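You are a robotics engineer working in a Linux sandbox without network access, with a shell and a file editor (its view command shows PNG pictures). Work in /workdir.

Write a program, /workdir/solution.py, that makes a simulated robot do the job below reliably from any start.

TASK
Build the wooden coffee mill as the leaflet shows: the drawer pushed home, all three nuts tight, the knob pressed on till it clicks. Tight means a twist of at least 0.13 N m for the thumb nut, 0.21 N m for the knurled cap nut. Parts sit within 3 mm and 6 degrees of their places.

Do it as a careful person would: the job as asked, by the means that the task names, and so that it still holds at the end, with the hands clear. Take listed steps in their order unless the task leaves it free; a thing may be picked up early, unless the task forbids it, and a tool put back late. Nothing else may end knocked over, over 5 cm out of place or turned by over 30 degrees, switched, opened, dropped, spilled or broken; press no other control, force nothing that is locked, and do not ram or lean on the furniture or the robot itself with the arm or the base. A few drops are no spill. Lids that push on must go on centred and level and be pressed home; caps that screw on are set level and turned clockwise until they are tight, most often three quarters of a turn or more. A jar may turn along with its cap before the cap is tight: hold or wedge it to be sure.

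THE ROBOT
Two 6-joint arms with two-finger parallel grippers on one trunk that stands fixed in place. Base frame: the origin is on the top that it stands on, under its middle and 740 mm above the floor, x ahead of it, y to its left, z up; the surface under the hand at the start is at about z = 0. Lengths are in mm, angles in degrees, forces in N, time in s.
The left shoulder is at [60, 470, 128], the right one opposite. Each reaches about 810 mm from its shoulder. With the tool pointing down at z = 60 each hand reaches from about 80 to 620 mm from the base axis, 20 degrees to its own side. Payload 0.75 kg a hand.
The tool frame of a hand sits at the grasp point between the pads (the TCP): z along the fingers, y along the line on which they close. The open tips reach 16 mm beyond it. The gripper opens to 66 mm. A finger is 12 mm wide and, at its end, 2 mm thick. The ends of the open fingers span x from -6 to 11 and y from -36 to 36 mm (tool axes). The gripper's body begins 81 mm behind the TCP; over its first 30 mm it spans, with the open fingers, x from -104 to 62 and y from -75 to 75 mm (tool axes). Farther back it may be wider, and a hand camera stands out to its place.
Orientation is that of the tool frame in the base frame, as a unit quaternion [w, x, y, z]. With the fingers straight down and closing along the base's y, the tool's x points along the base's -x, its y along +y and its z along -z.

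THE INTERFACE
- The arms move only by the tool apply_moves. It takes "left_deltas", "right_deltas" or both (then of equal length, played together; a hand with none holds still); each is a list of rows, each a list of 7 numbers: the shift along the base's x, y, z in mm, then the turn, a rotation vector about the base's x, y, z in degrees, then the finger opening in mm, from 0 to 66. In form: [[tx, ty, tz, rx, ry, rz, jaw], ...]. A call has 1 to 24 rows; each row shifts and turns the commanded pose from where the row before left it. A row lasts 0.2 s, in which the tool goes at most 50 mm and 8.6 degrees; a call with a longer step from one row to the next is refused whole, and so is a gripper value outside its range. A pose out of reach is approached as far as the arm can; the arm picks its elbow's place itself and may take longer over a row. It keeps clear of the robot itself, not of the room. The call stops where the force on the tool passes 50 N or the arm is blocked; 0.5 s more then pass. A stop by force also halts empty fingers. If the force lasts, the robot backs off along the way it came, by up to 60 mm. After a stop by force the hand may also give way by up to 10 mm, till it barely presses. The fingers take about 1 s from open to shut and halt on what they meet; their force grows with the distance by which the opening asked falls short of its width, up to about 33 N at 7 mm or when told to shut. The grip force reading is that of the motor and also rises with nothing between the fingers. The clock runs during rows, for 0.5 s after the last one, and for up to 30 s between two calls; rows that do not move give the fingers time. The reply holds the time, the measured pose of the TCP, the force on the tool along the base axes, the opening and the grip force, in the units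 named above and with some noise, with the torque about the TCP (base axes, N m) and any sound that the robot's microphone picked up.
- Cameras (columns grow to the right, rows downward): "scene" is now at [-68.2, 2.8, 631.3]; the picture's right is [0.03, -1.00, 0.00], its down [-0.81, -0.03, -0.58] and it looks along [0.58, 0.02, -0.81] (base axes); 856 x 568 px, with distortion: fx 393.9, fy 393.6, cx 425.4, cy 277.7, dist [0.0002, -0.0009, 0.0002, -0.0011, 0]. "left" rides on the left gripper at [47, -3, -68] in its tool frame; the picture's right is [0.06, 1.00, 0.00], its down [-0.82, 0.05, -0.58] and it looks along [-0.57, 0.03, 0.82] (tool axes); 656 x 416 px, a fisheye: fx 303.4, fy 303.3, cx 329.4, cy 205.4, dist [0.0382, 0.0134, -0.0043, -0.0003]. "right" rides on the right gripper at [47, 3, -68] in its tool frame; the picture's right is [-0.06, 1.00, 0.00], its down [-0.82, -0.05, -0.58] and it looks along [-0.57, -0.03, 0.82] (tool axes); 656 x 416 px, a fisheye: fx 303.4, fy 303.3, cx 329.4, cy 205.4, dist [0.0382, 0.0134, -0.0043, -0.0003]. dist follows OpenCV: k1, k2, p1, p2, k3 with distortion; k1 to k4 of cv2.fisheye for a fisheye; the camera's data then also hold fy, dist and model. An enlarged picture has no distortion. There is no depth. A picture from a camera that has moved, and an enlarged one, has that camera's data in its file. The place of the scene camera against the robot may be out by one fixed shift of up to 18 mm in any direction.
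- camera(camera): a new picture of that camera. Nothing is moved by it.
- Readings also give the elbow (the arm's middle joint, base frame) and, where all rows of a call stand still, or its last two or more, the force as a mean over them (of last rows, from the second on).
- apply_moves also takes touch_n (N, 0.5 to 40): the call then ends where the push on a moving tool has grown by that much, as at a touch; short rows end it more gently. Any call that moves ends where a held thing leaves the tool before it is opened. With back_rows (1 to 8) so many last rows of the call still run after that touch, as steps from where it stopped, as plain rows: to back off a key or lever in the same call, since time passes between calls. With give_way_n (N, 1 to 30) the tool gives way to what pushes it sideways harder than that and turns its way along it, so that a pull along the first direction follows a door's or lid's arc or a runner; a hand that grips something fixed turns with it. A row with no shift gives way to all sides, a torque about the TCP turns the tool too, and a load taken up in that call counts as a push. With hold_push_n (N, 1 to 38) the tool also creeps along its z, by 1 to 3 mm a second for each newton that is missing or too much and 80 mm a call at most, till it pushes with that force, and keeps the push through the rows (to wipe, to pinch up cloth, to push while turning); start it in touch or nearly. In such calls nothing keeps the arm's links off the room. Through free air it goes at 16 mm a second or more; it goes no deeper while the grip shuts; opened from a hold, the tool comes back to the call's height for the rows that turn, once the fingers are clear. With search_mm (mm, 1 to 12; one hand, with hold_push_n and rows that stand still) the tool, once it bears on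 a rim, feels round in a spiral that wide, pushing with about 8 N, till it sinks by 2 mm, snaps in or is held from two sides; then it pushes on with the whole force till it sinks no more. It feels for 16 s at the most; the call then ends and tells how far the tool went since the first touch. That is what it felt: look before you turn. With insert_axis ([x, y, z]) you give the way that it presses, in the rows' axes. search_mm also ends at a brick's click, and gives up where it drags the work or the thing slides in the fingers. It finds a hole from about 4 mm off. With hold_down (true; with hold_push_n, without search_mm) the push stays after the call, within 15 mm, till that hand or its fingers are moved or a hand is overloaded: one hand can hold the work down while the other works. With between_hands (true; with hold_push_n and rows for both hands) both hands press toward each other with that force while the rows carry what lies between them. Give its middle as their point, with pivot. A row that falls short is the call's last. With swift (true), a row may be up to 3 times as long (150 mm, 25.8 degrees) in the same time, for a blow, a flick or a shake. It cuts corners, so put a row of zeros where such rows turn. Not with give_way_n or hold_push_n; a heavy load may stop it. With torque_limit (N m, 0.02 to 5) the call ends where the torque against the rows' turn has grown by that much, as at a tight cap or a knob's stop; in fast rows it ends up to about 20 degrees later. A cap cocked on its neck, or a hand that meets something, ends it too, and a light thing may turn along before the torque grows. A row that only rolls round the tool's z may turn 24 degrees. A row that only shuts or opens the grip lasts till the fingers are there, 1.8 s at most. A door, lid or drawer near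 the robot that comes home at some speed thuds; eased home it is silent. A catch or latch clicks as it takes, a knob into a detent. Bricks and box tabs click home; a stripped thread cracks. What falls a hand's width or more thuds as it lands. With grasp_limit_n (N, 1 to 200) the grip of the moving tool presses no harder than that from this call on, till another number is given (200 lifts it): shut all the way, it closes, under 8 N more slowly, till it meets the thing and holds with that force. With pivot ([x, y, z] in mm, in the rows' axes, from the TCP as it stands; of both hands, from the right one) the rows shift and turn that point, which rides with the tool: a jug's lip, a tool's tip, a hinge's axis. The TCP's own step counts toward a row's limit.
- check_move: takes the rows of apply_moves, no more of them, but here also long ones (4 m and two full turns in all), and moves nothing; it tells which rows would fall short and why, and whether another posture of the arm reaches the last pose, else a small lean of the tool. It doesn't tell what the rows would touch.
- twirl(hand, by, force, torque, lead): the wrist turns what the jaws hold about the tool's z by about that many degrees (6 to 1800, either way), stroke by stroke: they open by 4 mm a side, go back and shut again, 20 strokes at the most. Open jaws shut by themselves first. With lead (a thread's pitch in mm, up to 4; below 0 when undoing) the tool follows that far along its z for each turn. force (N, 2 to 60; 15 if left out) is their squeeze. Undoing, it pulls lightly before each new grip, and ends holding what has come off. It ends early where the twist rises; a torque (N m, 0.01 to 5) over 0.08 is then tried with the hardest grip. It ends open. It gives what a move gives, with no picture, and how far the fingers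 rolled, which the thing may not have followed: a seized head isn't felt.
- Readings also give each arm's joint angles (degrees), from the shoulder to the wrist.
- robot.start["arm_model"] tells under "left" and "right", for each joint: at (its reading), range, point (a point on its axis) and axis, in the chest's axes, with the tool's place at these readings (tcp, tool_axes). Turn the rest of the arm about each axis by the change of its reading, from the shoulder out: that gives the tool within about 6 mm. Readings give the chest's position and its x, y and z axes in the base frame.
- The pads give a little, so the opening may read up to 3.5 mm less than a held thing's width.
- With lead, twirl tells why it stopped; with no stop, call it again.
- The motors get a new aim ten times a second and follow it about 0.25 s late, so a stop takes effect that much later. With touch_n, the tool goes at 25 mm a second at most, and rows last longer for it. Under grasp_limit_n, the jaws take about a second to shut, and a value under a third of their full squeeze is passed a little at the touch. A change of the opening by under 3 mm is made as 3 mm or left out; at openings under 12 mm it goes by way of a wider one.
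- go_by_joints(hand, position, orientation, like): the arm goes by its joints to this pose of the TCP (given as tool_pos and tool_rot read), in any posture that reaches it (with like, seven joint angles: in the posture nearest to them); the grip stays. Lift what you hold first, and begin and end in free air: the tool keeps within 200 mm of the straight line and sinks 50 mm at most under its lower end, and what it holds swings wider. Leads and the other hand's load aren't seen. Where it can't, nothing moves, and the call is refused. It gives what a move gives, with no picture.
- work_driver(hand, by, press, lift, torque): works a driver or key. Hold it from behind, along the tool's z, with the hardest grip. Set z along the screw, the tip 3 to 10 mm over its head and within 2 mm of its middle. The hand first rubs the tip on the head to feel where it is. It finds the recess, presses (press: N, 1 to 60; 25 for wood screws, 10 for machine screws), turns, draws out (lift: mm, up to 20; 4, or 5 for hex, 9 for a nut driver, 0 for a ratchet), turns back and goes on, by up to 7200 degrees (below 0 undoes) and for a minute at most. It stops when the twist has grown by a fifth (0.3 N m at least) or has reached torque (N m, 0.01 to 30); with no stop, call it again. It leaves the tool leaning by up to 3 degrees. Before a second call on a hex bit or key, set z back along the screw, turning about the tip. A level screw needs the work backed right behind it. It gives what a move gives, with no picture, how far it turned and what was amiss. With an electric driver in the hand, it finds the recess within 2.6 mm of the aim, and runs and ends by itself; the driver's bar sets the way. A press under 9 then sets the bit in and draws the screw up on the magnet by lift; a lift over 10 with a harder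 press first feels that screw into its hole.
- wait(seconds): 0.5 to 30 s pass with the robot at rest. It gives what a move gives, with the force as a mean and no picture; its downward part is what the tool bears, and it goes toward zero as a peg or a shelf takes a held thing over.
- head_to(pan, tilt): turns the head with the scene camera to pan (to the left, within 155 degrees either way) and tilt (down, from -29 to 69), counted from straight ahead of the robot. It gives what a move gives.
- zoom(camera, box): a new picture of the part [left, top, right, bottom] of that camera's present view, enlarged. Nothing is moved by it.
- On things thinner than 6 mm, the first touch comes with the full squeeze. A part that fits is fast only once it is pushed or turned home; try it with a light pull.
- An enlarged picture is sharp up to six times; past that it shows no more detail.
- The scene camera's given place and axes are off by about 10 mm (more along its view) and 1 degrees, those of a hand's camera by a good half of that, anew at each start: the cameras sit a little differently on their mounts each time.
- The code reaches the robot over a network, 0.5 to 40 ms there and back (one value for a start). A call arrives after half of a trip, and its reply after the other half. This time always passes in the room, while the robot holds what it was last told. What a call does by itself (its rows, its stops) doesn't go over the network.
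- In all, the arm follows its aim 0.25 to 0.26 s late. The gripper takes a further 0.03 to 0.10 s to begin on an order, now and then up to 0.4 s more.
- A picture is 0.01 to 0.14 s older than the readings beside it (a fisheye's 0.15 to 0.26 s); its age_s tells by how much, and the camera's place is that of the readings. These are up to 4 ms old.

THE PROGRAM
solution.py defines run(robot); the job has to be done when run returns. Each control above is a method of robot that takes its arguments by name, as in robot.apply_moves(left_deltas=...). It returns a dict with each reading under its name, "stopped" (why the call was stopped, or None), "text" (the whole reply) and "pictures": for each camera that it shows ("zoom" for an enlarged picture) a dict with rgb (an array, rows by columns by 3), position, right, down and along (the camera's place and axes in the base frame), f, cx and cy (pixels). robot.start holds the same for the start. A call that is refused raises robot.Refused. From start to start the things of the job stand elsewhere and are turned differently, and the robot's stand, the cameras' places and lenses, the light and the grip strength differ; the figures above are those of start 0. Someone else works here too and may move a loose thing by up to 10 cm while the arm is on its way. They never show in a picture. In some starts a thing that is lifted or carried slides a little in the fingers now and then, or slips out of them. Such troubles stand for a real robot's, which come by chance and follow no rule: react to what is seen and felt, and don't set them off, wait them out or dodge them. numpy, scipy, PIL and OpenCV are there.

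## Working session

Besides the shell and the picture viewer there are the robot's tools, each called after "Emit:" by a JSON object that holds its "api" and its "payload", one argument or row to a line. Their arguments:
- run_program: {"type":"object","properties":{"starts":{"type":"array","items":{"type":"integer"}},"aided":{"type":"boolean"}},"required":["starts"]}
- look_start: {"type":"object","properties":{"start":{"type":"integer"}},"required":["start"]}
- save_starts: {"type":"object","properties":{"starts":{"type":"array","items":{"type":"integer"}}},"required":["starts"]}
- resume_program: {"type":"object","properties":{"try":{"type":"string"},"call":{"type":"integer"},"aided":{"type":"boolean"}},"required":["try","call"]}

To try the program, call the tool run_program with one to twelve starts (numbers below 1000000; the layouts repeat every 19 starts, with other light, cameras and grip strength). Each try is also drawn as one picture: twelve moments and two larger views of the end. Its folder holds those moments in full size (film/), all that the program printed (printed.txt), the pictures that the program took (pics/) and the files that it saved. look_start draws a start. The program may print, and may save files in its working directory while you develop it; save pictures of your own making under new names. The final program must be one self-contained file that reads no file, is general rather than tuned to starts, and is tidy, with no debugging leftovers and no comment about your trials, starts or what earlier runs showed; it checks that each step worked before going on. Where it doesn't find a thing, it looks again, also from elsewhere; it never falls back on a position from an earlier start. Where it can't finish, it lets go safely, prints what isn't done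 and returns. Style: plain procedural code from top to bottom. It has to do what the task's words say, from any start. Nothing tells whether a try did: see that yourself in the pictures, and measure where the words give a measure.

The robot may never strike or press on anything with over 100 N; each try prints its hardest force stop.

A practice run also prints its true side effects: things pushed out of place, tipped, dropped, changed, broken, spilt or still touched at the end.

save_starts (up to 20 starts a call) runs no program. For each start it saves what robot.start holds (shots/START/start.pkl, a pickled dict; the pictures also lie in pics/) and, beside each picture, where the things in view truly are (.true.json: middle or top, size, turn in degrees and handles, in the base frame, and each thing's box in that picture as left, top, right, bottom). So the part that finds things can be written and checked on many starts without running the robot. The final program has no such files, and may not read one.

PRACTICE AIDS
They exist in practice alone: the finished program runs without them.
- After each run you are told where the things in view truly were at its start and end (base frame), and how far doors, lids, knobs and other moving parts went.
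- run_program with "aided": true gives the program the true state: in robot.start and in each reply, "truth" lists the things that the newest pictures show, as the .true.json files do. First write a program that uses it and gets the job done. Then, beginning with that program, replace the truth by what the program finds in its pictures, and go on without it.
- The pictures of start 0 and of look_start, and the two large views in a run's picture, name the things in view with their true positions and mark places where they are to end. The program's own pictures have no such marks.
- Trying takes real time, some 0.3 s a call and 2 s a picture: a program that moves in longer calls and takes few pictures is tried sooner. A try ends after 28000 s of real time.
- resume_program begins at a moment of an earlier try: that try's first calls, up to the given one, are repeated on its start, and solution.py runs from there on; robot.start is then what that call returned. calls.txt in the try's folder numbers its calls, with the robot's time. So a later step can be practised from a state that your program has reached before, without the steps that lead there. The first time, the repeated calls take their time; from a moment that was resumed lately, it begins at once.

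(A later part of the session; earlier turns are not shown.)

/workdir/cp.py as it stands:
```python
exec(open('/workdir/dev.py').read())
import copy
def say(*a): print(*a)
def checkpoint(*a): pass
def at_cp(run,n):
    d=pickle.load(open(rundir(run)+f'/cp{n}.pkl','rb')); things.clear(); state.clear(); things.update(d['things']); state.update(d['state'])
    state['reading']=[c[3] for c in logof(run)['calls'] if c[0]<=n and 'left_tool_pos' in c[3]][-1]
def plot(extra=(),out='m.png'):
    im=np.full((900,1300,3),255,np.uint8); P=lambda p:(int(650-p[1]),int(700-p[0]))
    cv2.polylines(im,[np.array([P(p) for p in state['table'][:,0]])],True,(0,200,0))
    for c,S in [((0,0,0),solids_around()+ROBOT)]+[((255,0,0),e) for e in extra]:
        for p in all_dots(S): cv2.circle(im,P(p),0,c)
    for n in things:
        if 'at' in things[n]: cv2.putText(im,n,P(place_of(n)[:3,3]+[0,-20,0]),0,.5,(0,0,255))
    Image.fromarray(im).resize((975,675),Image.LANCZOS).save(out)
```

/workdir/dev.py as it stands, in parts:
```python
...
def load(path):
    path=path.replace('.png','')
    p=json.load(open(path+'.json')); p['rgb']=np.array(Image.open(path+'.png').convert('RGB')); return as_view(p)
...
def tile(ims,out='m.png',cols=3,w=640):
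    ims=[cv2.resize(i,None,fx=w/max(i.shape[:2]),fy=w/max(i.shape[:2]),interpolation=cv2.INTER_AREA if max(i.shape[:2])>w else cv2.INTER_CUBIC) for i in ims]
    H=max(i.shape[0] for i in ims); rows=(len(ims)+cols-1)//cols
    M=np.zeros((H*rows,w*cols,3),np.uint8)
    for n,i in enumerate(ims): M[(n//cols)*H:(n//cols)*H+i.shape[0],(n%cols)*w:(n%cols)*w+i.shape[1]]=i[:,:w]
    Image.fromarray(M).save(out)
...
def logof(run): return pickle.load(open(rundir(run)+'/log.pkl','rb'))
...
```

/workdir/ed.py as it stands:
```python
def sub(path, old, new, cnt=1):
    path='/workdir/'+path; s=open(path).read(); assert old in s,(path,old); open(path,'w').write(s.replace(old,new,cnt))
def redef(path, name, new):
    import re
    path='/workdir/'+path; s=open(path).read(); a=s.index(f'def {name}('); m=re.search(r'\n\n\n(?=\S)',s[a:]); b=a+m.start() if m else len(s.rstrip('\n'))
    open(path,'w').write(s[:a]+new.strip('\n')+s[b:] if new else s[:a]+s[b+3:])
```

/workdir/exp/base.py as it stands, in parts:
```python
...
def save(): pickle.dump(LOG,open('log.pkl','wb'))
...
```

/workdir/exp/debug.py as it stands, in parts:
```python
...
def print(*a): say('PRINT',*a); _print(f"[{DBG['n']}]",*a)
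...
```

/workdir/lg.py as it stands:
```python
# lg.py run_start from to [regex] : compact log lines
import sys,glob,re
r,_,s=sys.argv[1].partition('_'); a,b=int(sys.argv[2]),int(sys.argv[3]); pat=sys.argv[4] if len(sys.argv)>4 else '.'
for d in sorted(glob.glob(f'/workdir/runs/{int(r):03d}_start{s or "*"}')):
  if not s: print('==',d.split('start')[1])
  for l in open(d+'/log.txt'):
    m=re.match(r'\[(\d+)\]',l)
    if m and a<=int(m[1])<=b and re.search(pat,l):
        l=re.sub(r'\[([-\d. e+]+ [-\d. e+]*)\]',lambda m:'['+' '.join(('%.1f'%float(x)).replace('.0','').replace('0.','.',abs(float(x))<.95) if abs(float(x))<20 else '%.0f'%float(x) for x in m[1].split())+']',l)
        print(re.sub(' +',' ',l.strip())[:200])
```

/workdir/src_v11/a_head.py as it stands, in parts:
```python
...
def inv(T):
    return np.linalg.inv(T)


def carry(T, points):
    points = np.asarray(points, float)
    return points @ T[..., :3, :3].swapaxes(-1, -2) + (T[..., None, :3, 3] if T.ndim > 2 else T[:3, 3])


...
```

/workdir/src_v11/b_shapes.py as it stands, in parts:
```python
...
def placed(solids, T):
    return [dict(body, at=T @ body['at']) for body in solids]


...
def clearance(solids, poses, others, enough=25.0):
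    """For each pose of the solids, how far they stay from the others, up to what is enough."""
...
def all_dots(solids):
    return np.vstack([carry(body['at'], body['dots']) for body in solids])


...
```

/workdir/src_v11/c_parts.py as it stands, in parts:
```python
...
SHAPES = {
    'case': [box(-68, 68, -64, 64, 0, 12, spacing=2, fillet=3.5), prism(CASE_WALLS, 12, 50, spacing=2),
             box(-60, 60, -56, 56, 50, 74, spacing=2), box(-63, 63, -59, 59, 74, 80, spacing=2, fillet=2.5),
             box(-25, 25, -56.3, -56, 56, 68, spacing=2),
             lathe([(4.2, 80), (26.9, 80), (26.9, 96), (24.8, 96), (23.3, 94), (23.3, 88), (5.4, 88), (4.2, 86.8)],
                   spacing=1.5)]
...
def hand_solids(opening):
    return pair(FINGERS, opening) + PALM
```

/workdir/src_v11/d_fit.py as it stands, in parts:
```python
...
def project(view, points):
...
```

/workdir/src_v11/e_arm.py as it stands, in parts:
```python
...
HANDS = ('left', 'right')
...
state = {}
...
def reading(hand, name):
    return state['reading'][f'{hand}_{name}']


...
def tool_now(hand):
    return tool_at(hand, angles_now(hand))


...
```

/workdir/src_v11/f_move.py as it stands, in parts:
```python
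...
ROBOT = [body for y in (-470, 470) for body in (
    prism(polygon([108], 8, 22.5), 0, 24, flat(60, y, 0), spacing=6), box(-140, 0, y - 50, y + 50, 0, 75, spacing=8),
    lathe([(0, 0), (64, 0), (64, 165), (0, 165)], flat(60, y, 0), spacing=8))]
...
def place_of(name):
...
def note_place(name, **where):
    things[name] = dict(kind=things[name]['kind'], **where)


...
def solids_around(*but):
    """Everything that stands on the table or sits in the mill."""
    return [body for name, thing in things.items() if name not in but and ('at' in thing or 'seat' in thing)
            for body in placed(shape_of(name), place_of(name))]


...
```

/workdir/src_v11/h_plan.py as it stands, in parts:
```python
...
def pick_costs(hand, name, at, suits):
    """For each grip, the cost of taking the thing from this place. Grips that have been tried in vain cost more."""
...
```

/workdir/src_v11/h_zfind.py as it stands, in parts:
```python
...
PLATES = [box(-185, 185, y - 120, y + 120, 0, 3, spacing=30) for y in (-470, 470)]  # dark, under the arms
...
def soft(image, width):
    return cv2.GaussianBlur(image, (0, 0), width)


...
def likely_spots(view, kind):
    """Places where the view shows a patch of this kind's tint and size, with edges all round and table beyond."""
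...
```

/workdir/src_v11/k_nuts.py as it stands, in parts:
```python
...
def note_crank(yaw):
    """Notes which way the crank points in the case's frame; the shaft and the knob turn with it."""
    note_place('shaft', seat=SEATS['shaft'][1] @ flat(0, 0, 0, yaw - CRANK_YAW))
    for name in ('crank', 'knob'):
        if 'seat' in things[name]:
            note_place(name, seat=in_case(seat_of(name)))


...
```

View /workdir/runs/036_start33/film.png

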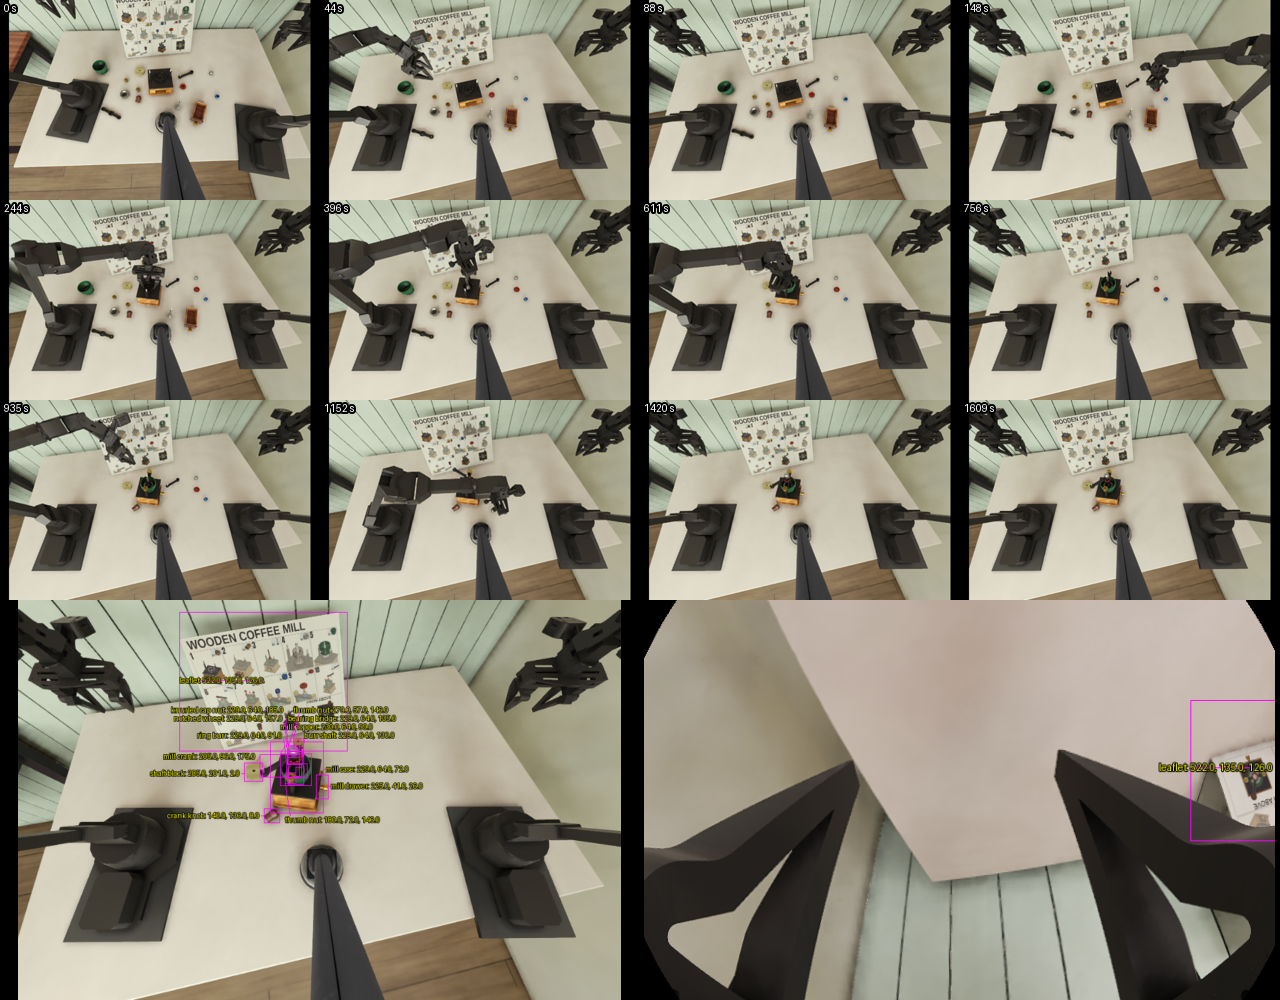

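```bash
cd /workdir && cat > an46.py <<'E'
from cp import *
at_cp('36_33',879)
print(place_of('knob')[:3,3],place_of('knob')[:3,2],clearance(SHAPES['knob'],place_of('knob')[None],solids_around('knob'),80))
for yaw in (136,60,0,225,315):
    note_crank(yaw); print(yaw,[pick_costs(h,'knob',place_of('knob'),lambda g:True).min() for h in HANDS])
E
python3 an46.py; cat src/h_spots.py | sed -n 1,62p; grep -n "def clearance" -A22 src/b_shapes.py src/f_move.py | cut -d- -f3-; python3 lg.py 36_33 0 2000 "CHECK"
```

```text
[123.52 147.82  12.34] [ 0.57 -0.81  0.13] [7]
136 [np.float64(inf), np.float64(inf)]
60 [np.float64(inf), np.float64(inf)]
0 [np.float64(inf), np.float64(inf)]
225 [np.float64(inf), np.float64(inf)]
315 [np.float64(inf), np.float64(inf)]
# ---------------------------------------------------------------- choosing places on the table

def loose_things():
    return [name for name, thing in things.items() if 'at' in thing and name != 'case']


def learn_table():
    """The table is only known to be there among the things and the robot's own feet."""
    feet = all_dots(ROBOT)
    dots = np.vstack([feet[feet[:, 0] > 0]] + [dots_of(name) for name in things if not missing([name])])
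    state['table'] = cv2.convexHull(dots[dots[:, 2] < 30, :2].astype(np.float32))


def table_spots(margin):
    grid = [(x, y) for x in range(-450, 600, 15) for y in range(-390, 400, 15)]
    return np.array([(x, y, 0.0) for x, y in grid if cv2.pointPolygonTest(state['table'], (x, y), True) > margin])


def from_shoulders(points):
    """How far the points are from each of the shoulders, as seen from above."""
    return np.array([np.linalg.norm((points - state['shoulder'][hand])[..., :2], axis=-1) for hand in HANDS])


def nearer_hand(point):
    return HANDS[from_shoulders(point).argmin()]


def beyond(value, easy, most):
    """A cost that begins where the value is no longer easy, and has no limit past the most."""
    return np.where(value < most, 4 * (np.maximum(value - easy, 0) / (most - easy)) ** 2, np.inf)


def skyline(solids):
    """The highest dot over each small patch of the table, as far as it may be in a hand's way."""
    dots = all_dots(solids)
    dots = dots[np.argsort(-dots[:, 2])]
    dots = dots[dots[:, 2] < 330]
    return dots[np.unique(np.round(dots[:, :2] / 14), axis=0, return_index=True)[1]]


def outside(points, x, y0, y1):
    """How far points are from a rectangle that reaches this far to both sides of the y axis."""
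    u, v = points[..., 0], points[..., 1]
    return np.hypot(np.maximum(np.abs(u) - x, 0), np.maximum(np.maximum(y0 - v, v - y1), 0))


def room_to_work(dots, goals):
    """How much room the dots leave for sliding the case to each of the goals, and for putting the drawer in there."""
    now = place_of('case')
    seen, front = carry(inv(goals), dots), -80 if 'seat' in things['drawer'] else -64
    room = outside(seen, 68, front, 64) - 14 - 0.35 * dots[:, 2]
    if 'seat' not in things['drawer']:
        room = np.minimum(room, outside(seen, 29, -210, -56) - 20 - 0.45 * np.minimum(dots[:, 2], 130))
    steps = np.array([gap(now, goal) for goal in goals])
    for share in (0.2, 0.4, 0.6, 0.8):
        between = np.tile(now, (len(goals), 1, 1))
        between[:, :3, :3] = euler('Z', [yaw_of(now) + share * steps[:, 5]])
        between[:, :3, 3] += share * steps[:, :3]
        room = np.minimum(room, outside(carry(inv(between), dots), 68, front, 64) - 10)
    return room


src/b_shapes.py:110:def clearance(solids, poses, others, enough=25.0):
    """For each pose of the solids, how far they stay from the others, up to what is enough."""
    room = np.full(len(poses), enough)
    middles = np.array([carry(other['at'], (other['low'] + other['high']) / 2) for other in others])
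    radii = np.array([size(other['high'] - other['low']) / 2 for other in others])
    for body in solids:
        at, radius = poses @ body['at'], size(body['high'] - body['low']) / 2
        middle = carry(at, [(body['low'] + body['high']) / 2])
        close = np.linalg.norm(middle - middles, axis=-1) < radius + radii + enough
        for k in np.flatnonzero(close.any(0)):
            other, which = others[k], np.flatnonzero(close[:, k] & (room > -3))
            which = which[distance(other, carry(inv(other['at']), middle[which, 0])) < radius + room[which]]
            if len(which):
                between = inv(other['at']) @ at[which]
                room[which] = np.minimum.reduce([room[which], distance(other, carry(between, body['dots'])).min(1),
                                                 distance(body, carry(inv(between), other['dots'])).min(1)])
    return room


def all_dots(solids):
    return np.vstack([carry(body['at'], body['dots']) for body in solids])


[69] CHECKPOINT surveyed resume at 67 117.2
[201] CHECKPOINT drawer resume at 199 346.3
[238] CHECKPOINT shaft resume at 236 400.0
[284] CHECKPOINT ring resume at 282 471.0
[327] CHECKPOINT hopper resume at 325 530.3
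[364] CHECKPOINT bridge resume at 362 579.5
[465] CHECKPOINT thumb nut 1 resume at 463 740.5
[575] CHECKPOINT thumb nut 2 resume at 573 938.1
[618] CHECKPOINT collar resume at 616 1003.9
[652] CHECKPOINT wheel resume at 650 1056.1
[690] CHECKPOINT crank resume at 688 1108.1
[832] CHECKPOINT cap nut resume at 830 1339.4
[858] CHECKPOINT failed resume at 857 1397.8
[871] CHECKPOINT failed resume at 870 1425.8
[879] CHECKPOINT failed resume at 878 1447.7
[887] CHECKPOINT failed resume at 886 1470.3
[895] CHECKPOINT failed resume at 894 1491.5
[903] CHECKPOINT failed resume at 902 1513.7
[911] CHECKPOINT failed resume at 910 1535.1
[919] CHECKPOINT failed resume at 918 1557.2
[927] CHECKPOINT failed resume at 926 1579.0
[936] CHECKPOINT resume at 936 1609.4
```

```bash
cd /workdir && cat src/f_move.py
```

```text
# ---------------------------------------------------------------- where things are, and moving among them
# things[name] has its kind and one of: at (on the table), seat (in the case's frame), held (the hand, and the pose in
# its tool's frame), near (the point where it got lost).

things = {}
TABLE = [box(-1000, 1000, -1000, 1000, -200, 0, spacing=500)]
ROBOT = [body for y in (-470, 470) for body in (
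    prism(polygon([108], 8, 22.5), 0, 24, flat(60, y, 0), spacing=6), box(-140, 0, y - 50, y + 50, 0, 75, spacing=8),
    lathe([(0, 0), (64, 0), (64, 165), (0, 165)], flat(60, y, 0), spacing=8))]
ROBOT += [lathe([(0, 0), (54, 0), (54, 8), (49, 8), (49, 50), (42, 75), (0, 75)], spacing=6),
          lathe([(0, 0), *[(25, z) for z in range(0, 621, 20)], (0, 620)], pose((0, 0, 40), (0, -19, 0)), spacing=8)]


class Failed(Exception):
    """A step could not be done."""


def place_of(name):
    thing = things[name]
    if 'seat' in thing:
        return things['case']['at'] @ thing['seat']
    if 'held' in thing:
        return tool_now(thing['held'][0]) @ thing['held'][1]
    return thing.get('at')


def note_place(name, **where):
    things[name] = dict(kind=things[name]['kind'], **where)


def note_lost(name):
    note_place(name, near=place_of(name)[:3, 3])


def shape_of(name):
    return SHAPES[things[name]['kind']]


def solids_around(*but):
    """Everything that stands on the table or sits in the mill."""
    return [body for name, thing in things.items() if name not in but and ('at' in thing or 'seat' in thing)
            for body in placed(shape_of(name), place_of(name))]


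def held_by(hand):
    return next((name for name, thing in things.items() if thing.get('held', [None])[0] == hand), None)


def opening_of(hand):
    return max(reading(hand, 'finger_gap'), state['jaw'][hand])


def other(hand):
    return HANDS[1 - HANDS.index(hand)]


def missing(names):
    return [name for name in names if place_of(name) is None]


def obstacles(hand):
    """What the hand has to keep clear of. A part that isn't found yet may stand anywhere on the table."""
    level = 100 if missing(['shaft']) else 40 if missing(SEATS) else 0
    return (solids_around() + ROBOT + placed(TABLE, pose(level * Z))
            + placed(hand_solids(opening_of(other(hand))), tool_now(other(hand))))


def forearm_room(hand, poses, others, enough):
    """How far the forearm stays from the others, for each pose of the tool."""
    angles, wrists = angles_for(hand, poses), poses @ pose(-state['links'][2] * Z)
    wrists[:, :3, :3] = euler('ZY', (angles[:, 0], angles[:, 1] + angles[:, 2]))
    return clearance(FOREARM, wrists, others, enough)


def raised(hand, angles, height, radius=np.inf):
    """The same pose at least this high, drawn in toward the shoulder as far as that needs, and to within the radius."""
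    T = tool_at(hand, angles)
    T[2, 3] = max(T[2, 3], height)
    inward = unit((state['shoulder'][hand] - T[:3, 3]) * [1, 1, 0])
    T[:3, 3] += max(stretch(angles) - radius, 0) * inward
    while angles_for(hand, T)[2] < min(angles[2], 35) - 1:
        T[:3, 3] += 5 * inward
    found = angles_for(hand, T)
    found[5] = angles[5] + wrap(found[5] - angles[5])
    return np.clip(found, np.minimum(LOWEST, angles), np.maximum(HIGHEST, angles))


def route(hand, goal):
    """Joint angles from here to the goal: the lowest way up, across and down that keeps clear of everything."""
    start, name = angles_now(hand), held_by(hand)
    moving = hand_solids(opening_of(hand)) + (placed(shape_of(name), things[name]['held'][1]) if name else [])
    others, ways = obstacles(hand), []
    lowest = min(tool_at(hand, angles)[2, 3] for angles in (start, goal))
    for radius, height in itertools.product((np.inf, 320, 240), (0, *np.arange(lowest + 20, 400, 30))):
        way = [start, raised(hand, start, height), raised(hand, start, height, radius),
               raised(hand, goal, height, radius), raised(hand, goal, height), goal]
        way = way[:1] + [b for a, b in zip(way, way[1:]) if size(b - a) > 0.01 or b is goal]
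        samples = np.vstack([np.linspace(a, b, int(np.abs(b - a).max() / 2.5) + 2) for a, b in zip(way, way[1:])])
        poses = tool_at(hand, samples)
        room = np.minimum(clearance(moving, poses, others, 35.0), forearm_room(hand, poses, others, 35.0))
        need = 30.0
        for end in (0, -1):
            need = np.minimum(need, room[end] - 2 + 0.2 * np.linalg.norm(poses[:, :3, 3] - poses[end, :3, 3], axis=1))
        if (room >= need).all():
            return way
        if (room > np.minimum(need - 5, 3)).all():
            ways.append(((room - need).min(), way))
    if not ways:
        raise Failed(f'the {hand} arm finds no way')
    return max(ways, key=lambda entry: entry[0])[1]


def travel(hand, T):
    """Takes the tool through free air to about this pose."""
    for _ in range(3):
        way = route(hand, angles_for(hand, T))
        reply = follow(hand, way, 30.0 if held_by(hand) else 42.0, keep=0.6)
        miss = gap(tool_now(hand), T)
        if not reply['stopped'] and size(miss[:3]) < 25 and size(miss[3:]) < 8:
            return
    raise Failed(f'the {hand} arm does not get through')


def glide(hand, T, step=15.0):
    """Moves the tool to this pose on a straight line, by so many mm a row."""
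    start = tool_now(hand)
    move = gap(start, T)
    count = int(max(size(move[:3]) / step, size(move[3:]) / 5)) + 1
    way = angles_for(hand, np.array([nudge(start, move * k / count) for k in range(count + 1)]))
    way[:, 5] = np.clip(np.unwrap(way[:, 5], period=360), LOWEST[5] - 4, HIGHEST[5] + 4)
    return follow(hand, way)


def settle(hand, T, direction=Z, within=0.7, tries=5):
    """Corrects the tool's pose until it lies on the line through T that has this direction."""
    for _ in range(tries):
        miss = gap(tool_now(hand), T)
        along = miss[:3] @ direction
        if size(miss[:3] - along * direction) < within and abs(along) < 2.5 and size(miss[3:]) < 1:
            break
        glide(hand, pose(-np.clip(along, -1.5, 1.5) * direction) @ T, 5.0)


def creep(hand, T, direction, within=1.0, longest=12.0, give=7.0):
    """Closes in on T along the direction in ever shorter steps, and keeps to the line meanwhile.

    The arm is a spring: where it is held up by so many mm, it eases off again. Returns how far it is short.
    """
    def short():
        return (T[:3, 3] - tool_now(hand)[:3, 3]) @ direction

    lag = 0.0
    for _ in range(40):
        before = short()
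        if before < within:
            break
        step = min(longest, max(0.7 * before, min(before, 3.0), lag / 2))
        stopped = glide(hand, pose((step - before) * direction) @ T, max(step / 3, 1.5))['stopped']
        lag = max(0.0, lag + step - before + short())
        if stopped or lag > give and before - short() < 0.3 * step:
            relax(hand)
            break
    return short()


def rise(hand, height, direction=Z):
    """Moves the tool straight away by at least this much."""
    goal = pose((height + 3) * direction) @ tool_now(hand)
    for _ in range(4):
        if (goal[:3, 3] - tool_now(hand)[:3, 3]) @ direction > 6:
            glide(hand, goal, 8.0)


def back_off(hand, length):
    rise(hand, length, -tool_now(hand)[:3, 2])


def set_jaw(hand, opening, **options):
    state['jaw'][hand] = float(np.clip(opening, 0, 66))
    return play(hand, [STILL] * 3, **options)


def park(hand):
    T = pointing(state['shoulder'][hand] * [1, 1, 0] + [260, 0, 230], 0, 10)
    if size(gap(tool_now(hand), T)[:3]) > 40:
        travel(hand, T)
```

```bash
cd /workdir && python3 lg.py 36_30 668 700 | cut -c1-150; python3 lg.py 36_37 60 195 "FIT_AT" | cut -c1-100 | awk 'NR<25 || NR%4==0'; python3 lg.py 36_ 0 2000 "SEAT drawer|push" | sed 's/\[[0-9]*\] //; s/SEAT drawer //' | awk '{printf "%s ", ($1=="==")? "\n"$2 : ($1=="push")? "PUSH" : $1"/"$3}'
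```

```text
[669] fit mix share 0.41 moved [.3 .8 -0 .1 -.2 -.1] 0.4s
[669] SEAT crank 0.34 [.2 .4 -.3 -.7 3.3 1.1]
[669] CHECKPOINT crank resume at 667 1049.1
[669] relay cap nut inf 6.545588936888023 ['left'] [45 135 0] 8.537736462515939e-07
[670] move left 14 cmd [-30 -175 -184] got [-30 -176 -183] at [145 -100 78] F [.3 -2 4.2] gap 37.8
[671] fit cap nut share 0.29 moved [-1.4 -.4 0 .1 .1 .2] 1.9s
[672] move left 4 cmd [7.8 -4.5 -33] got [7.5 -4.7 -35] at [152 -104 43] F [-.7 7.6 2.4] gap 37.8
[673] fit cap nut share 0.38 moved [.6 -.2 .7 0 .2 -.2] 0.6s
[674] move left 5 cmd [3.8 -1.4 -11.3] got [5.2 -1.5 -9.4] at [157 -106 33] F [-.4 -3.4 3.7] gap 37.8
[675] move left 5 cmd [1.9 -4.7 -4.5] got [2.2 -2.2 -8.2] at [159 -108 25] F [-.6 8.9 .8] gap 37.8
[676] move left 4 cmd [-.1 2.2 -4.1] got [-.1 1.1 -3.1] at [159 -107 22] F [-.4 3.6 2.3] gap 37.8
[677] move left 3 cmd [1 3.2 -7.3] got [.7 1.8 -4] at [160 -105 18.1] F [.3 -1.8 6.1] gap 37.4
[678] move left 3 cmd [0 0 0] got [-1.2 -1.3 -.3] at [159 -107 17.8] F [.9 -2.8 4.8] gap 22.4 {'grasp_limit_n': 200}
[679] move left 5 cmd [-.3 -5 52] got [.6 1.1 25] at [159 -105 43] F [1.5 -4.7 -7.4] gap 22.4
[680] fit cap nut share 0.35 moved [0 .2 -.2 .2 .1 0] 1.1s
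[680] PRINT Trying again, as the left arm finds no way.
[680] CHECKPOINT failed resume at 679 1067.6
[681] move left 4 cmd [-0 1.2 23] got [.9 .7 25] at [160 -105 68] F [.2 -2.9 -6.7] gap 22.4
[683] move left 32 cmd [-95 264 -53] got [-98 258 -26] at [63 153 42] F [-.4 -.8 3.9] gap 22.4
[684] move left 5 cmd [-1.9 .1 -11.9] got [-1.1 0 -11.8] at [61 153 31] F [-.4 -.9 4.3] gap 22.4
[685] move left 5 cmd [.5 .1 -10.3] got [-0 .4 -11] at [61 153 19.7] F [.6 -1.9 3.3] gap 22.4
[686] move left 4 cmd [0 -.4 -3] got [.4 -.4 -1.3] at [62 153 18.4] F [1.4 .5 5.4] gap 22.4
[687] move left 3 cmd [1.1 .1 -2.4] got [-.1 -1 -.4] at [62 152 18] F [-.4 3.6 11.9] gap 22.4
[688] move left 3 cmd [-.7 1.2 -2.1] got [-.2 -.6 -.1] at [61 151 17.8] F [.1 6 17] gap 22.4
[691] move left 3 cmd [0 0 0] got [0 0 0] at [61 151 17.8] F [-.1 2 -.7] gap 32.5
[692] move left 7 cmd [6 7 46] got [4.1 9.1 41] at [66 161 59] F [-.3 -2.4 -7.5] gap 32.5
[693] move left 9 cmd [99 -41 171] got [102 -48 169] at [167 113 228] F [1 -1 -5.9] gap 32.5
[694] move left 3 cmd [0 0 0] got [.4 .1 -0] at [167 113 228] F [.7 -2.4 -5.8] gap 66.1
[695] fit mix share 0.34 moved [-1.2 -.6 -0 .3 .2 0] 1.2s
[695] fit mix share 0.34 moved [-1.2 -.6 -0 .3 .2 0] 2.4s
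[696] move left 6 cmd [10.9 -54 75] got [12.6 -51 82] at [180 62 310] F [-2.8 13 -9.4] gap 66.1
[697] fit mix share 0.38 moved [-.3 1 -1.2 0 -0 .2] 0.9s
[697] crank 0.22805880765963005 -74.43166463549507 59.02534097173767
[698] move left 9 cmd [-119 113 -170] got [-116 113 -172] at [64 175 138] F [0 -9.2 1.1] gap 66.1
[699] fit cap nut share 0.30 moved [.9 .6 .6 -.1 -.1 30] 0.7s
[699] ===== cap nut 0.0004719731331563514 left pitch 0.0
[700] move left 4 cmd [-1 -25 -66] got [-3.2 -26 -59] at [61 149 79] F [-.2 1.4 3.7] gap 37.1
[60] FIT_AT scene ring [468 232] 0.04 [439 221 -.1] 0
[61] FIT_AT scene shaft [282 -188] 0.06 [317 -212 .2] 0
[62] FIT_AT scene shaft [132 258] 0.44 [144 282 .6] 0
[63] FIT_AT scene block [408 238] 0.38 [415 230 28] 90
[64] FIT_AT scene cap nut [322 -212] 0.31 [319 -211 .7] 0
[67] FIT_AT left ring [175 296] 0.03 [159 288 -.6] 0
[70] FIT_AT left ring [405 -300] 0.04 [384 -314 23] 90
[71] FIT_AT left ring [298 -285] 0.03 [270 -299 .1] 0
[72] FIT_AT left ring [398 -575] 0.02 [381 -582 30] 90
[73] FIT_AT left ring [580 -65] 0.00 [608 -61 .1] 0
[74] FIT_AT left ring [415 -78] 0.01 [391 -71 -0] 0
[77] FIT_AT left ring [475 -575] 0.01 [474 -571 2.9] 180
[78] FIT_AT left ring [382 215] 0.01 [392 237 -.1] 0
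[79] FIT_AT left ring [338 115] 0.02 [321 89 23] 90
[80] FIT_AT left ring [340 -450] 0.05 [330 -438 -17.7] 90
[81] FIT_AT left ring [462 -428] 0.03 [484 -416 -6.6] 90
[85] FIT_AT scene ring [370 235] 0.03 [394 235 -.1] 0
[86] FIT_AT scene ring [438 158] 0.03 [453 152 -.1] 0
[87] FIT_AT scene ring [522 612] 0.02 [542 644 -.1] 0
[88] FIT_AT scene ring [202 352] 0.04 [171 363 23] 90
[89] FIT_AT scene ring [320 495] 0.05 [352 493 23] 90
[92] FIT_AT left ring [346 500] 0.04 [339 488 24] 90
[96] FIT_AT scene ring [188 -155] 0.06 [190 -128 23] 90
[97] FIT_AT scene ring [328 -240] 0.03 [335 -214 23] 90
[103] FIT_AT right ring [493 -186] 0.02 [486 -172 -.4] 0
[112] FIT_AT scene ring [-105 312] 0.06 [-125 310 23] 90
[121] FIT_AT scene ring [-322 -472] 0.04 [-330 -463 .1] 0
[127] FIT_AT left ring [382 -268] 0.02 [365 -290 1.8] 0
[134] FIT_AT right ring [215 350] 0.03 [243 352 40] 90
[138] FIT_AT right ring [80 -75] 0.01 [45 -79 23] 90
[144] FIT_AT right ring [322 -245] 0.04 [326 -204 23] 90
[150] FIT_AT right ring [340 -240] 0.02 [326 -220 .4] 0
[156] FIT_AT right ring [500 -205] 0.03 [486 -189 -.2] 0
[162] FIT_AT right ring [179 -126] 0.04 [164 -147 23] 90
[169] FIT_AT left ring [208 -115] 0.03 [193 -120 23] 90
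[175] FIT_AT left ring [80 -55] 0.03 [63 -39 23] 90
[181] FIT_AT left ring [145 212] 0.01 [129 246 23] 90
[187] FIT_AT left ring [455 -10] 0.05 [460 -11.7 25] 180

26 PUSH 0.38/0 0.38/-0 0.36/-1 0.38/.2 0.38/-.9 
29 PUSH 0.3/-1.5 0.27/-1.1 0.27/-1.2 0.25/-.3 0.27/-.1 
30 PUSH 0.39/-0 0.39/-.2 0.37/-.3 0.39/-.2 0.35/-.3 
32 PUSH 0.3/-1.5 0.37/-2.4 PUSH 0.31/.1 0.3/.1 0.3/.1 0.29/.1 
33 PUSH 0.33/.8 0.33/.2 0.37/.4 0.36/.6 
34 PUSH 0.32/.4 0.33/-.9 0.32/-.9 0.33/.2 0.34/.2 
35 PUSH 0.28/.2 0.24/-.3 0.24/-1.1 0.25/.1 0.28/-.9 
36 PUSH 0.29/.2 0.26/.2 0.24/.4 0.27/.3 0.25/.5 
37 PUSH 0.27/0 0.26/.2 0.29/.3 0.27/.3 0.25/.2 
38 PUSH 0.24/.3 0.24/.4 0.2/.1 0.19/.2 0.28/.5 0.24/.5 
45 PUSH 0.34/-1.1 0.33/-.9 0.32/-1 0.34/-1 0.32/-1 
46 PUSH 0.37/.3 0.4/.1 0.41/.1 0.38/.1 0.42/.1 
```

```bash
cd /workdir && python3 lg.py 36_37 180 195 "FIT_AT" | cut -c1-100 | tail -5; ls runs/036_start37/pics | grep png | grep -v zoom | head -40 | tr '\n' ' '; sed -n 23,72p src/h_zfind.py; python3 - <<'E'
exec(open('/workdir/dev.py').read())
import glob
fs=[f for f in sorted(glob.glob('runs/036_start37/pics/*.png')) if 'zoom' not in f and 35<int(f.split('/')[-1].split('_')[0])<195]
print(fs)
tile([np.array(Image.open(f).convert('RGB')) for f in (fs[1],fs[4],fs[-1],fs[-2])],cols=2,w=800)
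E
```

```text
[186] FIT_AT left ring [180 288] 0.06 [163 260 23] 89
[187] FIT_AT left ring [455 -10] 0.05 [460 -11.7 25] 180
[188] FIT_AT left ring [208 -95] 0.04 [195 -103 8.8] 0
[189] FIT_AT left ring [430 32] 0.05 [426 34 -5.3] 0
[192] FIT_AT left ring [178 376] 0.21 [177 375 .6] 0
000_left.png 000_right.png 000_scene.png 009_scene.png 012_scene.png 054_scene.png 056_scene.png 080_left.png 084_left.png 093_left.png 1000_left.png 1003_left.png 1014_left.png 1017_left.png 1038_left.png 103_scene.png 1041_left.png 1051_left.png 1055_left.png 1058_left.png 111_left.png 116_scene.png 124_right.png 128_right.png 132_scene.png 138_left.png 142_scene.png 150_left.png 159_right.png 167_right.png 174_right.png 182_right.png 190_right.png 195_left.png 202_left.png 210_left.png 215_left.png 223_left.png 229_left.png 246_left.png """


def free_pixels(view):
    """Where the picture shows neither the robot nor a thing that is already known."""
    covered = np.zeros(view['rgb'].shape[:2], np.uint8)
    hands = [body for hand in HANDS for body in placed(hand_solids(reading(hand, 'finger_gap')), tool_now(hand))]
    for body in solids_around() + ROBOT + PLATES + hands:
        dots = all_dots([body])
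        dots = dots[carry(inv(view['at']), dots)[:, 2] > 25]
        if len(dots):
            cv2.fillConvexPoly(covered, cv2.convexHull(project(view, dots).astype(np.int32)), 1)
    return cv2.dilate(covered, np.ones((7, 7), np.uint8)) == 0


def on_grid(view, image, height):
    """The image as it would lie on a level at this height; zero where the view doesn't reach."""
    pixels = project(view, GRID + height * Z)
    return sample(image.astype(np.float32), pixels) * in_frame(view, pixels)


def soft(image, width):
    return cv2.GaussianBlur(image, (0, 0), width)


def cells_in(outline):
    mask = np.zeros(GRID.shape[:2], np.uint8)
    return cv2.fillConvexPoly(mask, cv2.convexHull(((outline - GRID[0, 0, :2]) / CELL).astype(np.int32)), 1) > 0


def likeness(tints, tint):
    return np.exp(-0.5 * (((tints - tint) / [0.45, *[0.06 + 0.25 * size(tint[1:])] * 2]) ** 2).sum(-1))


def chart(view):
    """What a view shows of the table: its free pixels, their tints and slopes, and the cells that lie on the table."""
    free = free_pixels(view)
    bare = (on_grid(view, free, 0) > 0.9) & cells_in(state['table'])
    if bare.sum() < 300:
        return None
    logs = np.log(view['rgb'].astype(np.float32) + 12)
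    red, green, blue = np.moveaxis(logs - np.median(sample(logs, project(view, GRID[bare])), 0), -1, 0)
    tints = np.dstack([(red + green + blue) / 3, red - green, green - blue])
    slopes = np.array([cv2.Sobel(soft(logs, 1.0), cv2.CV_32F, dx, 1 - dx) / 8 for dx in (1, 0)])
    slopes /= np.sqrt((slopes ** 2).sum((0, 3)) + 0.05 ** 2)[..., None]
    patches = ndimage.label(on_grid(view, likeness(tints, BARE) * ((slopes ** 2).sum((0, 3)) < 0.3), 0) > 0.3)[0]
    top = bare | np.isin(patches, patches[bare & (patches > 0)])
    top = cells_in(GRID[top, :2]) & (from_shoulders(GRID).min(0) < 660)
    if place_of('leaflet') is not None:
        top &= carry(inv(place_of('leaflet')), GRID)[..., 1] < 80
['runs/036_start37/pics/054_scene.png', 'runs/036_start37/pics/056_scene.png', 'runs/036_start37/pics/080_left.png', 'runs/036_start37/pics/084_left.png', 'runs/036_start37/pics/093_left.png', 'runs/036_start37/pics/103_scene.png', 'runs/036_start37/pics/111_left.png', 'runs/036_start37/pics/116_scene.png', 'runs/036_start37/pics/124_right.png', 'runs/036_start37/pics/128_right.png', 'runs/036_start37/pics/132_scene.png', 'runs/036_start37/pics/138_left.png', 'runs/036_start37/pics/142_scene.png', 'runs/036_start37/pics/150_left.png', 'runs/036_start37/pics/159_right.png', 'runs/036_start37/pics/167_right.png', 'runs/036_start37/pics/174_right.png', 'runs/036_start37/pics/182_right.png', 'runs/036_start37/pics/190_right.png']
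```

View /workdir/m.png

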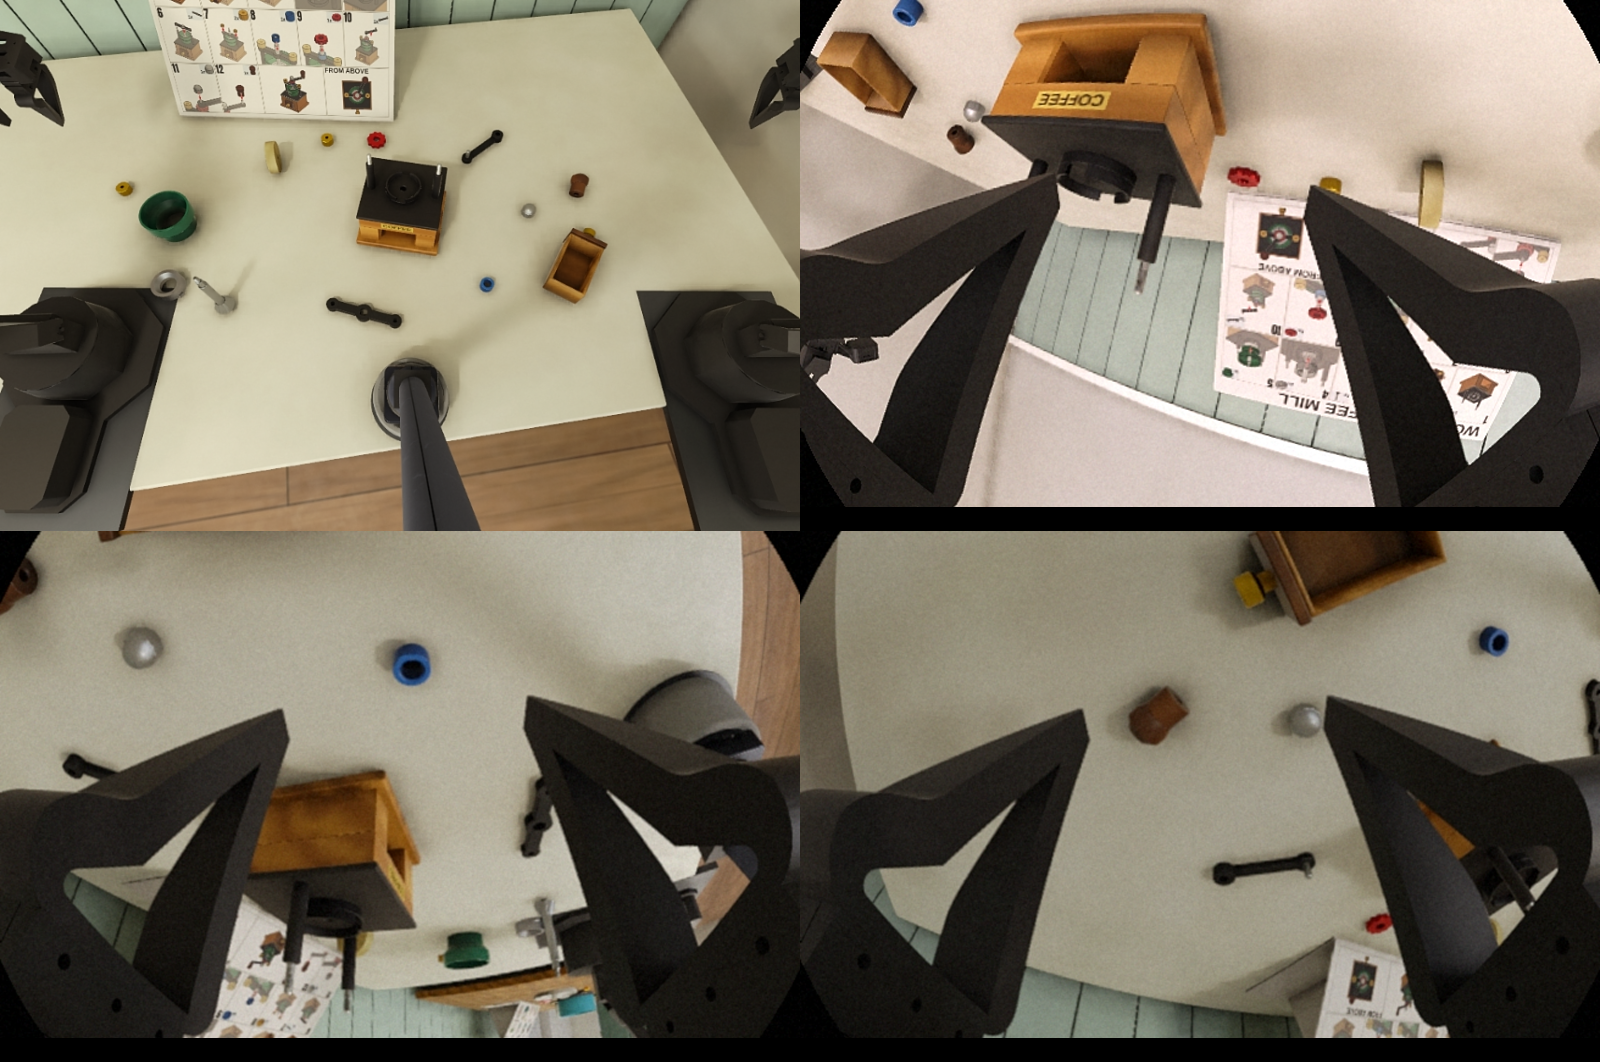

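```bash
cd /workdir && cat > fix13.py <<'E'
from ed import *
redef('src/h_zfind.py','free_pixels','''def covered_by(view, solids):
    """The pixels on which these solids lie."""
    covered = np.zeros(view['rgb'].shape[:2], np.uint8)
    for body in solids:
        dots = all_dots([body])
        dots = dots[carry(inv(view['at']), dots)[:, 2] > 25]
        if len(dots):
            cv2.fillConvexPoly(covered, cv2.convexHull(project(view, dots).astype(np.int32)), 1)
    return covered > 0


def free_pixels(view):
    """Where the picture shows neither the robot, nor the bare plates under it, nor a thing that is already known."""
    hands = [body for hand in HANDS for body in placed(hand_solids(reading(hand, 'finger_gap')), tool_now(hand))]
    covered, tone = covered_by(view, solids_around() + ROBOT + hands), soft(view['tone'].mean(2), 1.5)
    plates = covered_by(view, PLATES) & ~covered
    if plates.any():
        covered |= ndimage.binary_opening(plates & (tone < 1.2 * np.median(tone[plates])), iterations=3)
    return ~ndimage.binary_dilation(covered, np.ones((7, 7)))
''')
E
python3 fix13.py; cat > an47.py <<'E'
from cp import *
at_cp('36_37',192)
state['reading']=[c[3] for c in logof('36_37')['calls'] if c[0]<=56 and 'left_tool_pos' in c[3]][-1]
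note_place('ring',near=0*Z)
v=load('runs/036_start37/pics/056_scene.png'); v=dict(v,camera='scene',at=v['at']@state['head'])
print(likely_spots(v,'ring'))
im=v['rgb'].copy(); im[~free_pixels(v)]//=3; im[~free_pixels(v),2]+=90; Image.fromarray(im).resize((1284,852)).save('m.png')
E
python3 an47.py
```

```text
[(np.float32(0.15581448), array([215. , 352.5,   0. ])), (np.float32(0.14581414), array([ 72.5, -67.5,   0. ])), (np.float32(0.13311793), array([462.5, 210. ,   0. ])), (np.float32(0.1322187), array([222.5, 412.5,   0. ])), (np.float32(0.12598956), array([ 365. , -267.5,    0. ]))]
```

View /workdir/m.png

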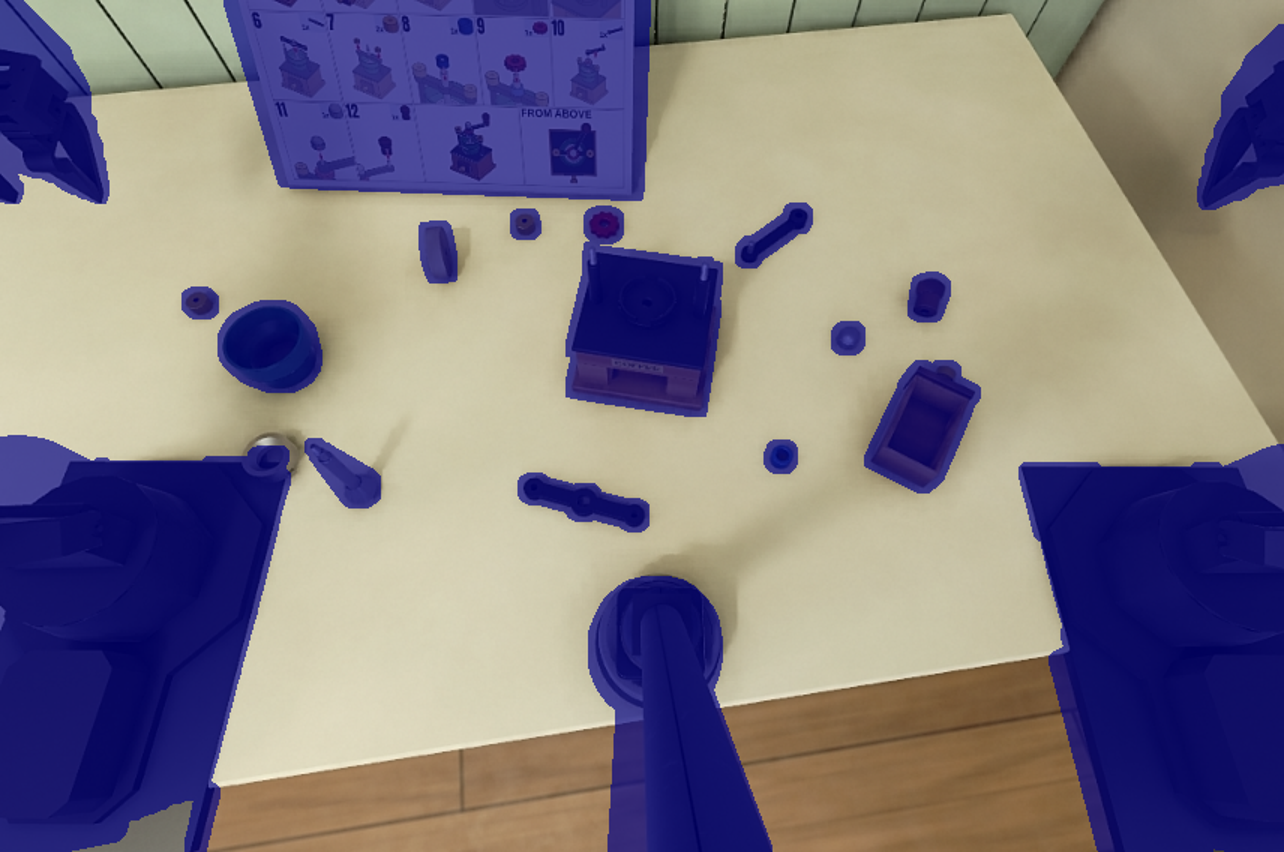

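```bash
cd /workdir && python3 - <<'E'
from ed import *
sub('src/h_zfind.py',"(tone < 1.2 * np.median(tone[plates])), iterations=3)","(tone < 1.12 * np.median(tone[plates])), iterations=4)")
E
cat >> an47.py <<'E'
Image.fromarray(np.hstack([v['rgb'][230:380,60:260],im[230:380,60:260]])).resize((1600,600),Image.NEAREST).save('m.png')
E
python3 an47.py; ls *.py | tr '\n' ' '; grep -n "likely_spots" *.py | head
```

```text
[(np.float32(0.15764223), array([215., 355.,   0.])), (np.float32(0.1458366), array([ 72.5, -67.5,   0. ])), (np.float32(0.13311514), array([462.5, 210. ,   0. ])), (np.float32(0.1324636), array([222.5, 412.5,   0. ])), (np.float32(0.12598267), array([ 365. , -267.5,    0. ]))]
an1.py an10.py an11.py an12.py an13.py an14.py an15.py an16.py an17.py an18.py an19.py an2.py an20.py an21.py an22.py an23.py an24.py an25.py an26.py an27.py an28.py an29.py an3.py an30.py an31.py an32.py an4.py an40.py an41.py an42.py an43.py an44.py an45.py an46.py an47.py an8.py an9.py chk.py cp.py dev.py dump.py ed.py fix1.py fix10.py fix11.py fix12.py fix13.py fix2.py fix3.py fix4.py fix5.py fix6.py fix7.py fix8.py fix9.py g1.py g10.py g11.py g12.py g13.py g2.py g3.py g4.py g5.py g6.py g7.py g8.py g9.py k1.py kin.py lg.py lv.py mont.py rel.py sc.py sim.py solution.py t.py t1.py an22.py:12:        for i,(sco,spot) in enumerate(likely_spots(W,kind)):
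an47.py:6:print(likely_spots(v,'ring'))
solution.py:1389:def likely_spots(view, kind):
solution.py:1491:        for _, spot in likely_spots(view, 'case'):
solution.py:1540:            for score, spot in likely_spots(view, kind):
```

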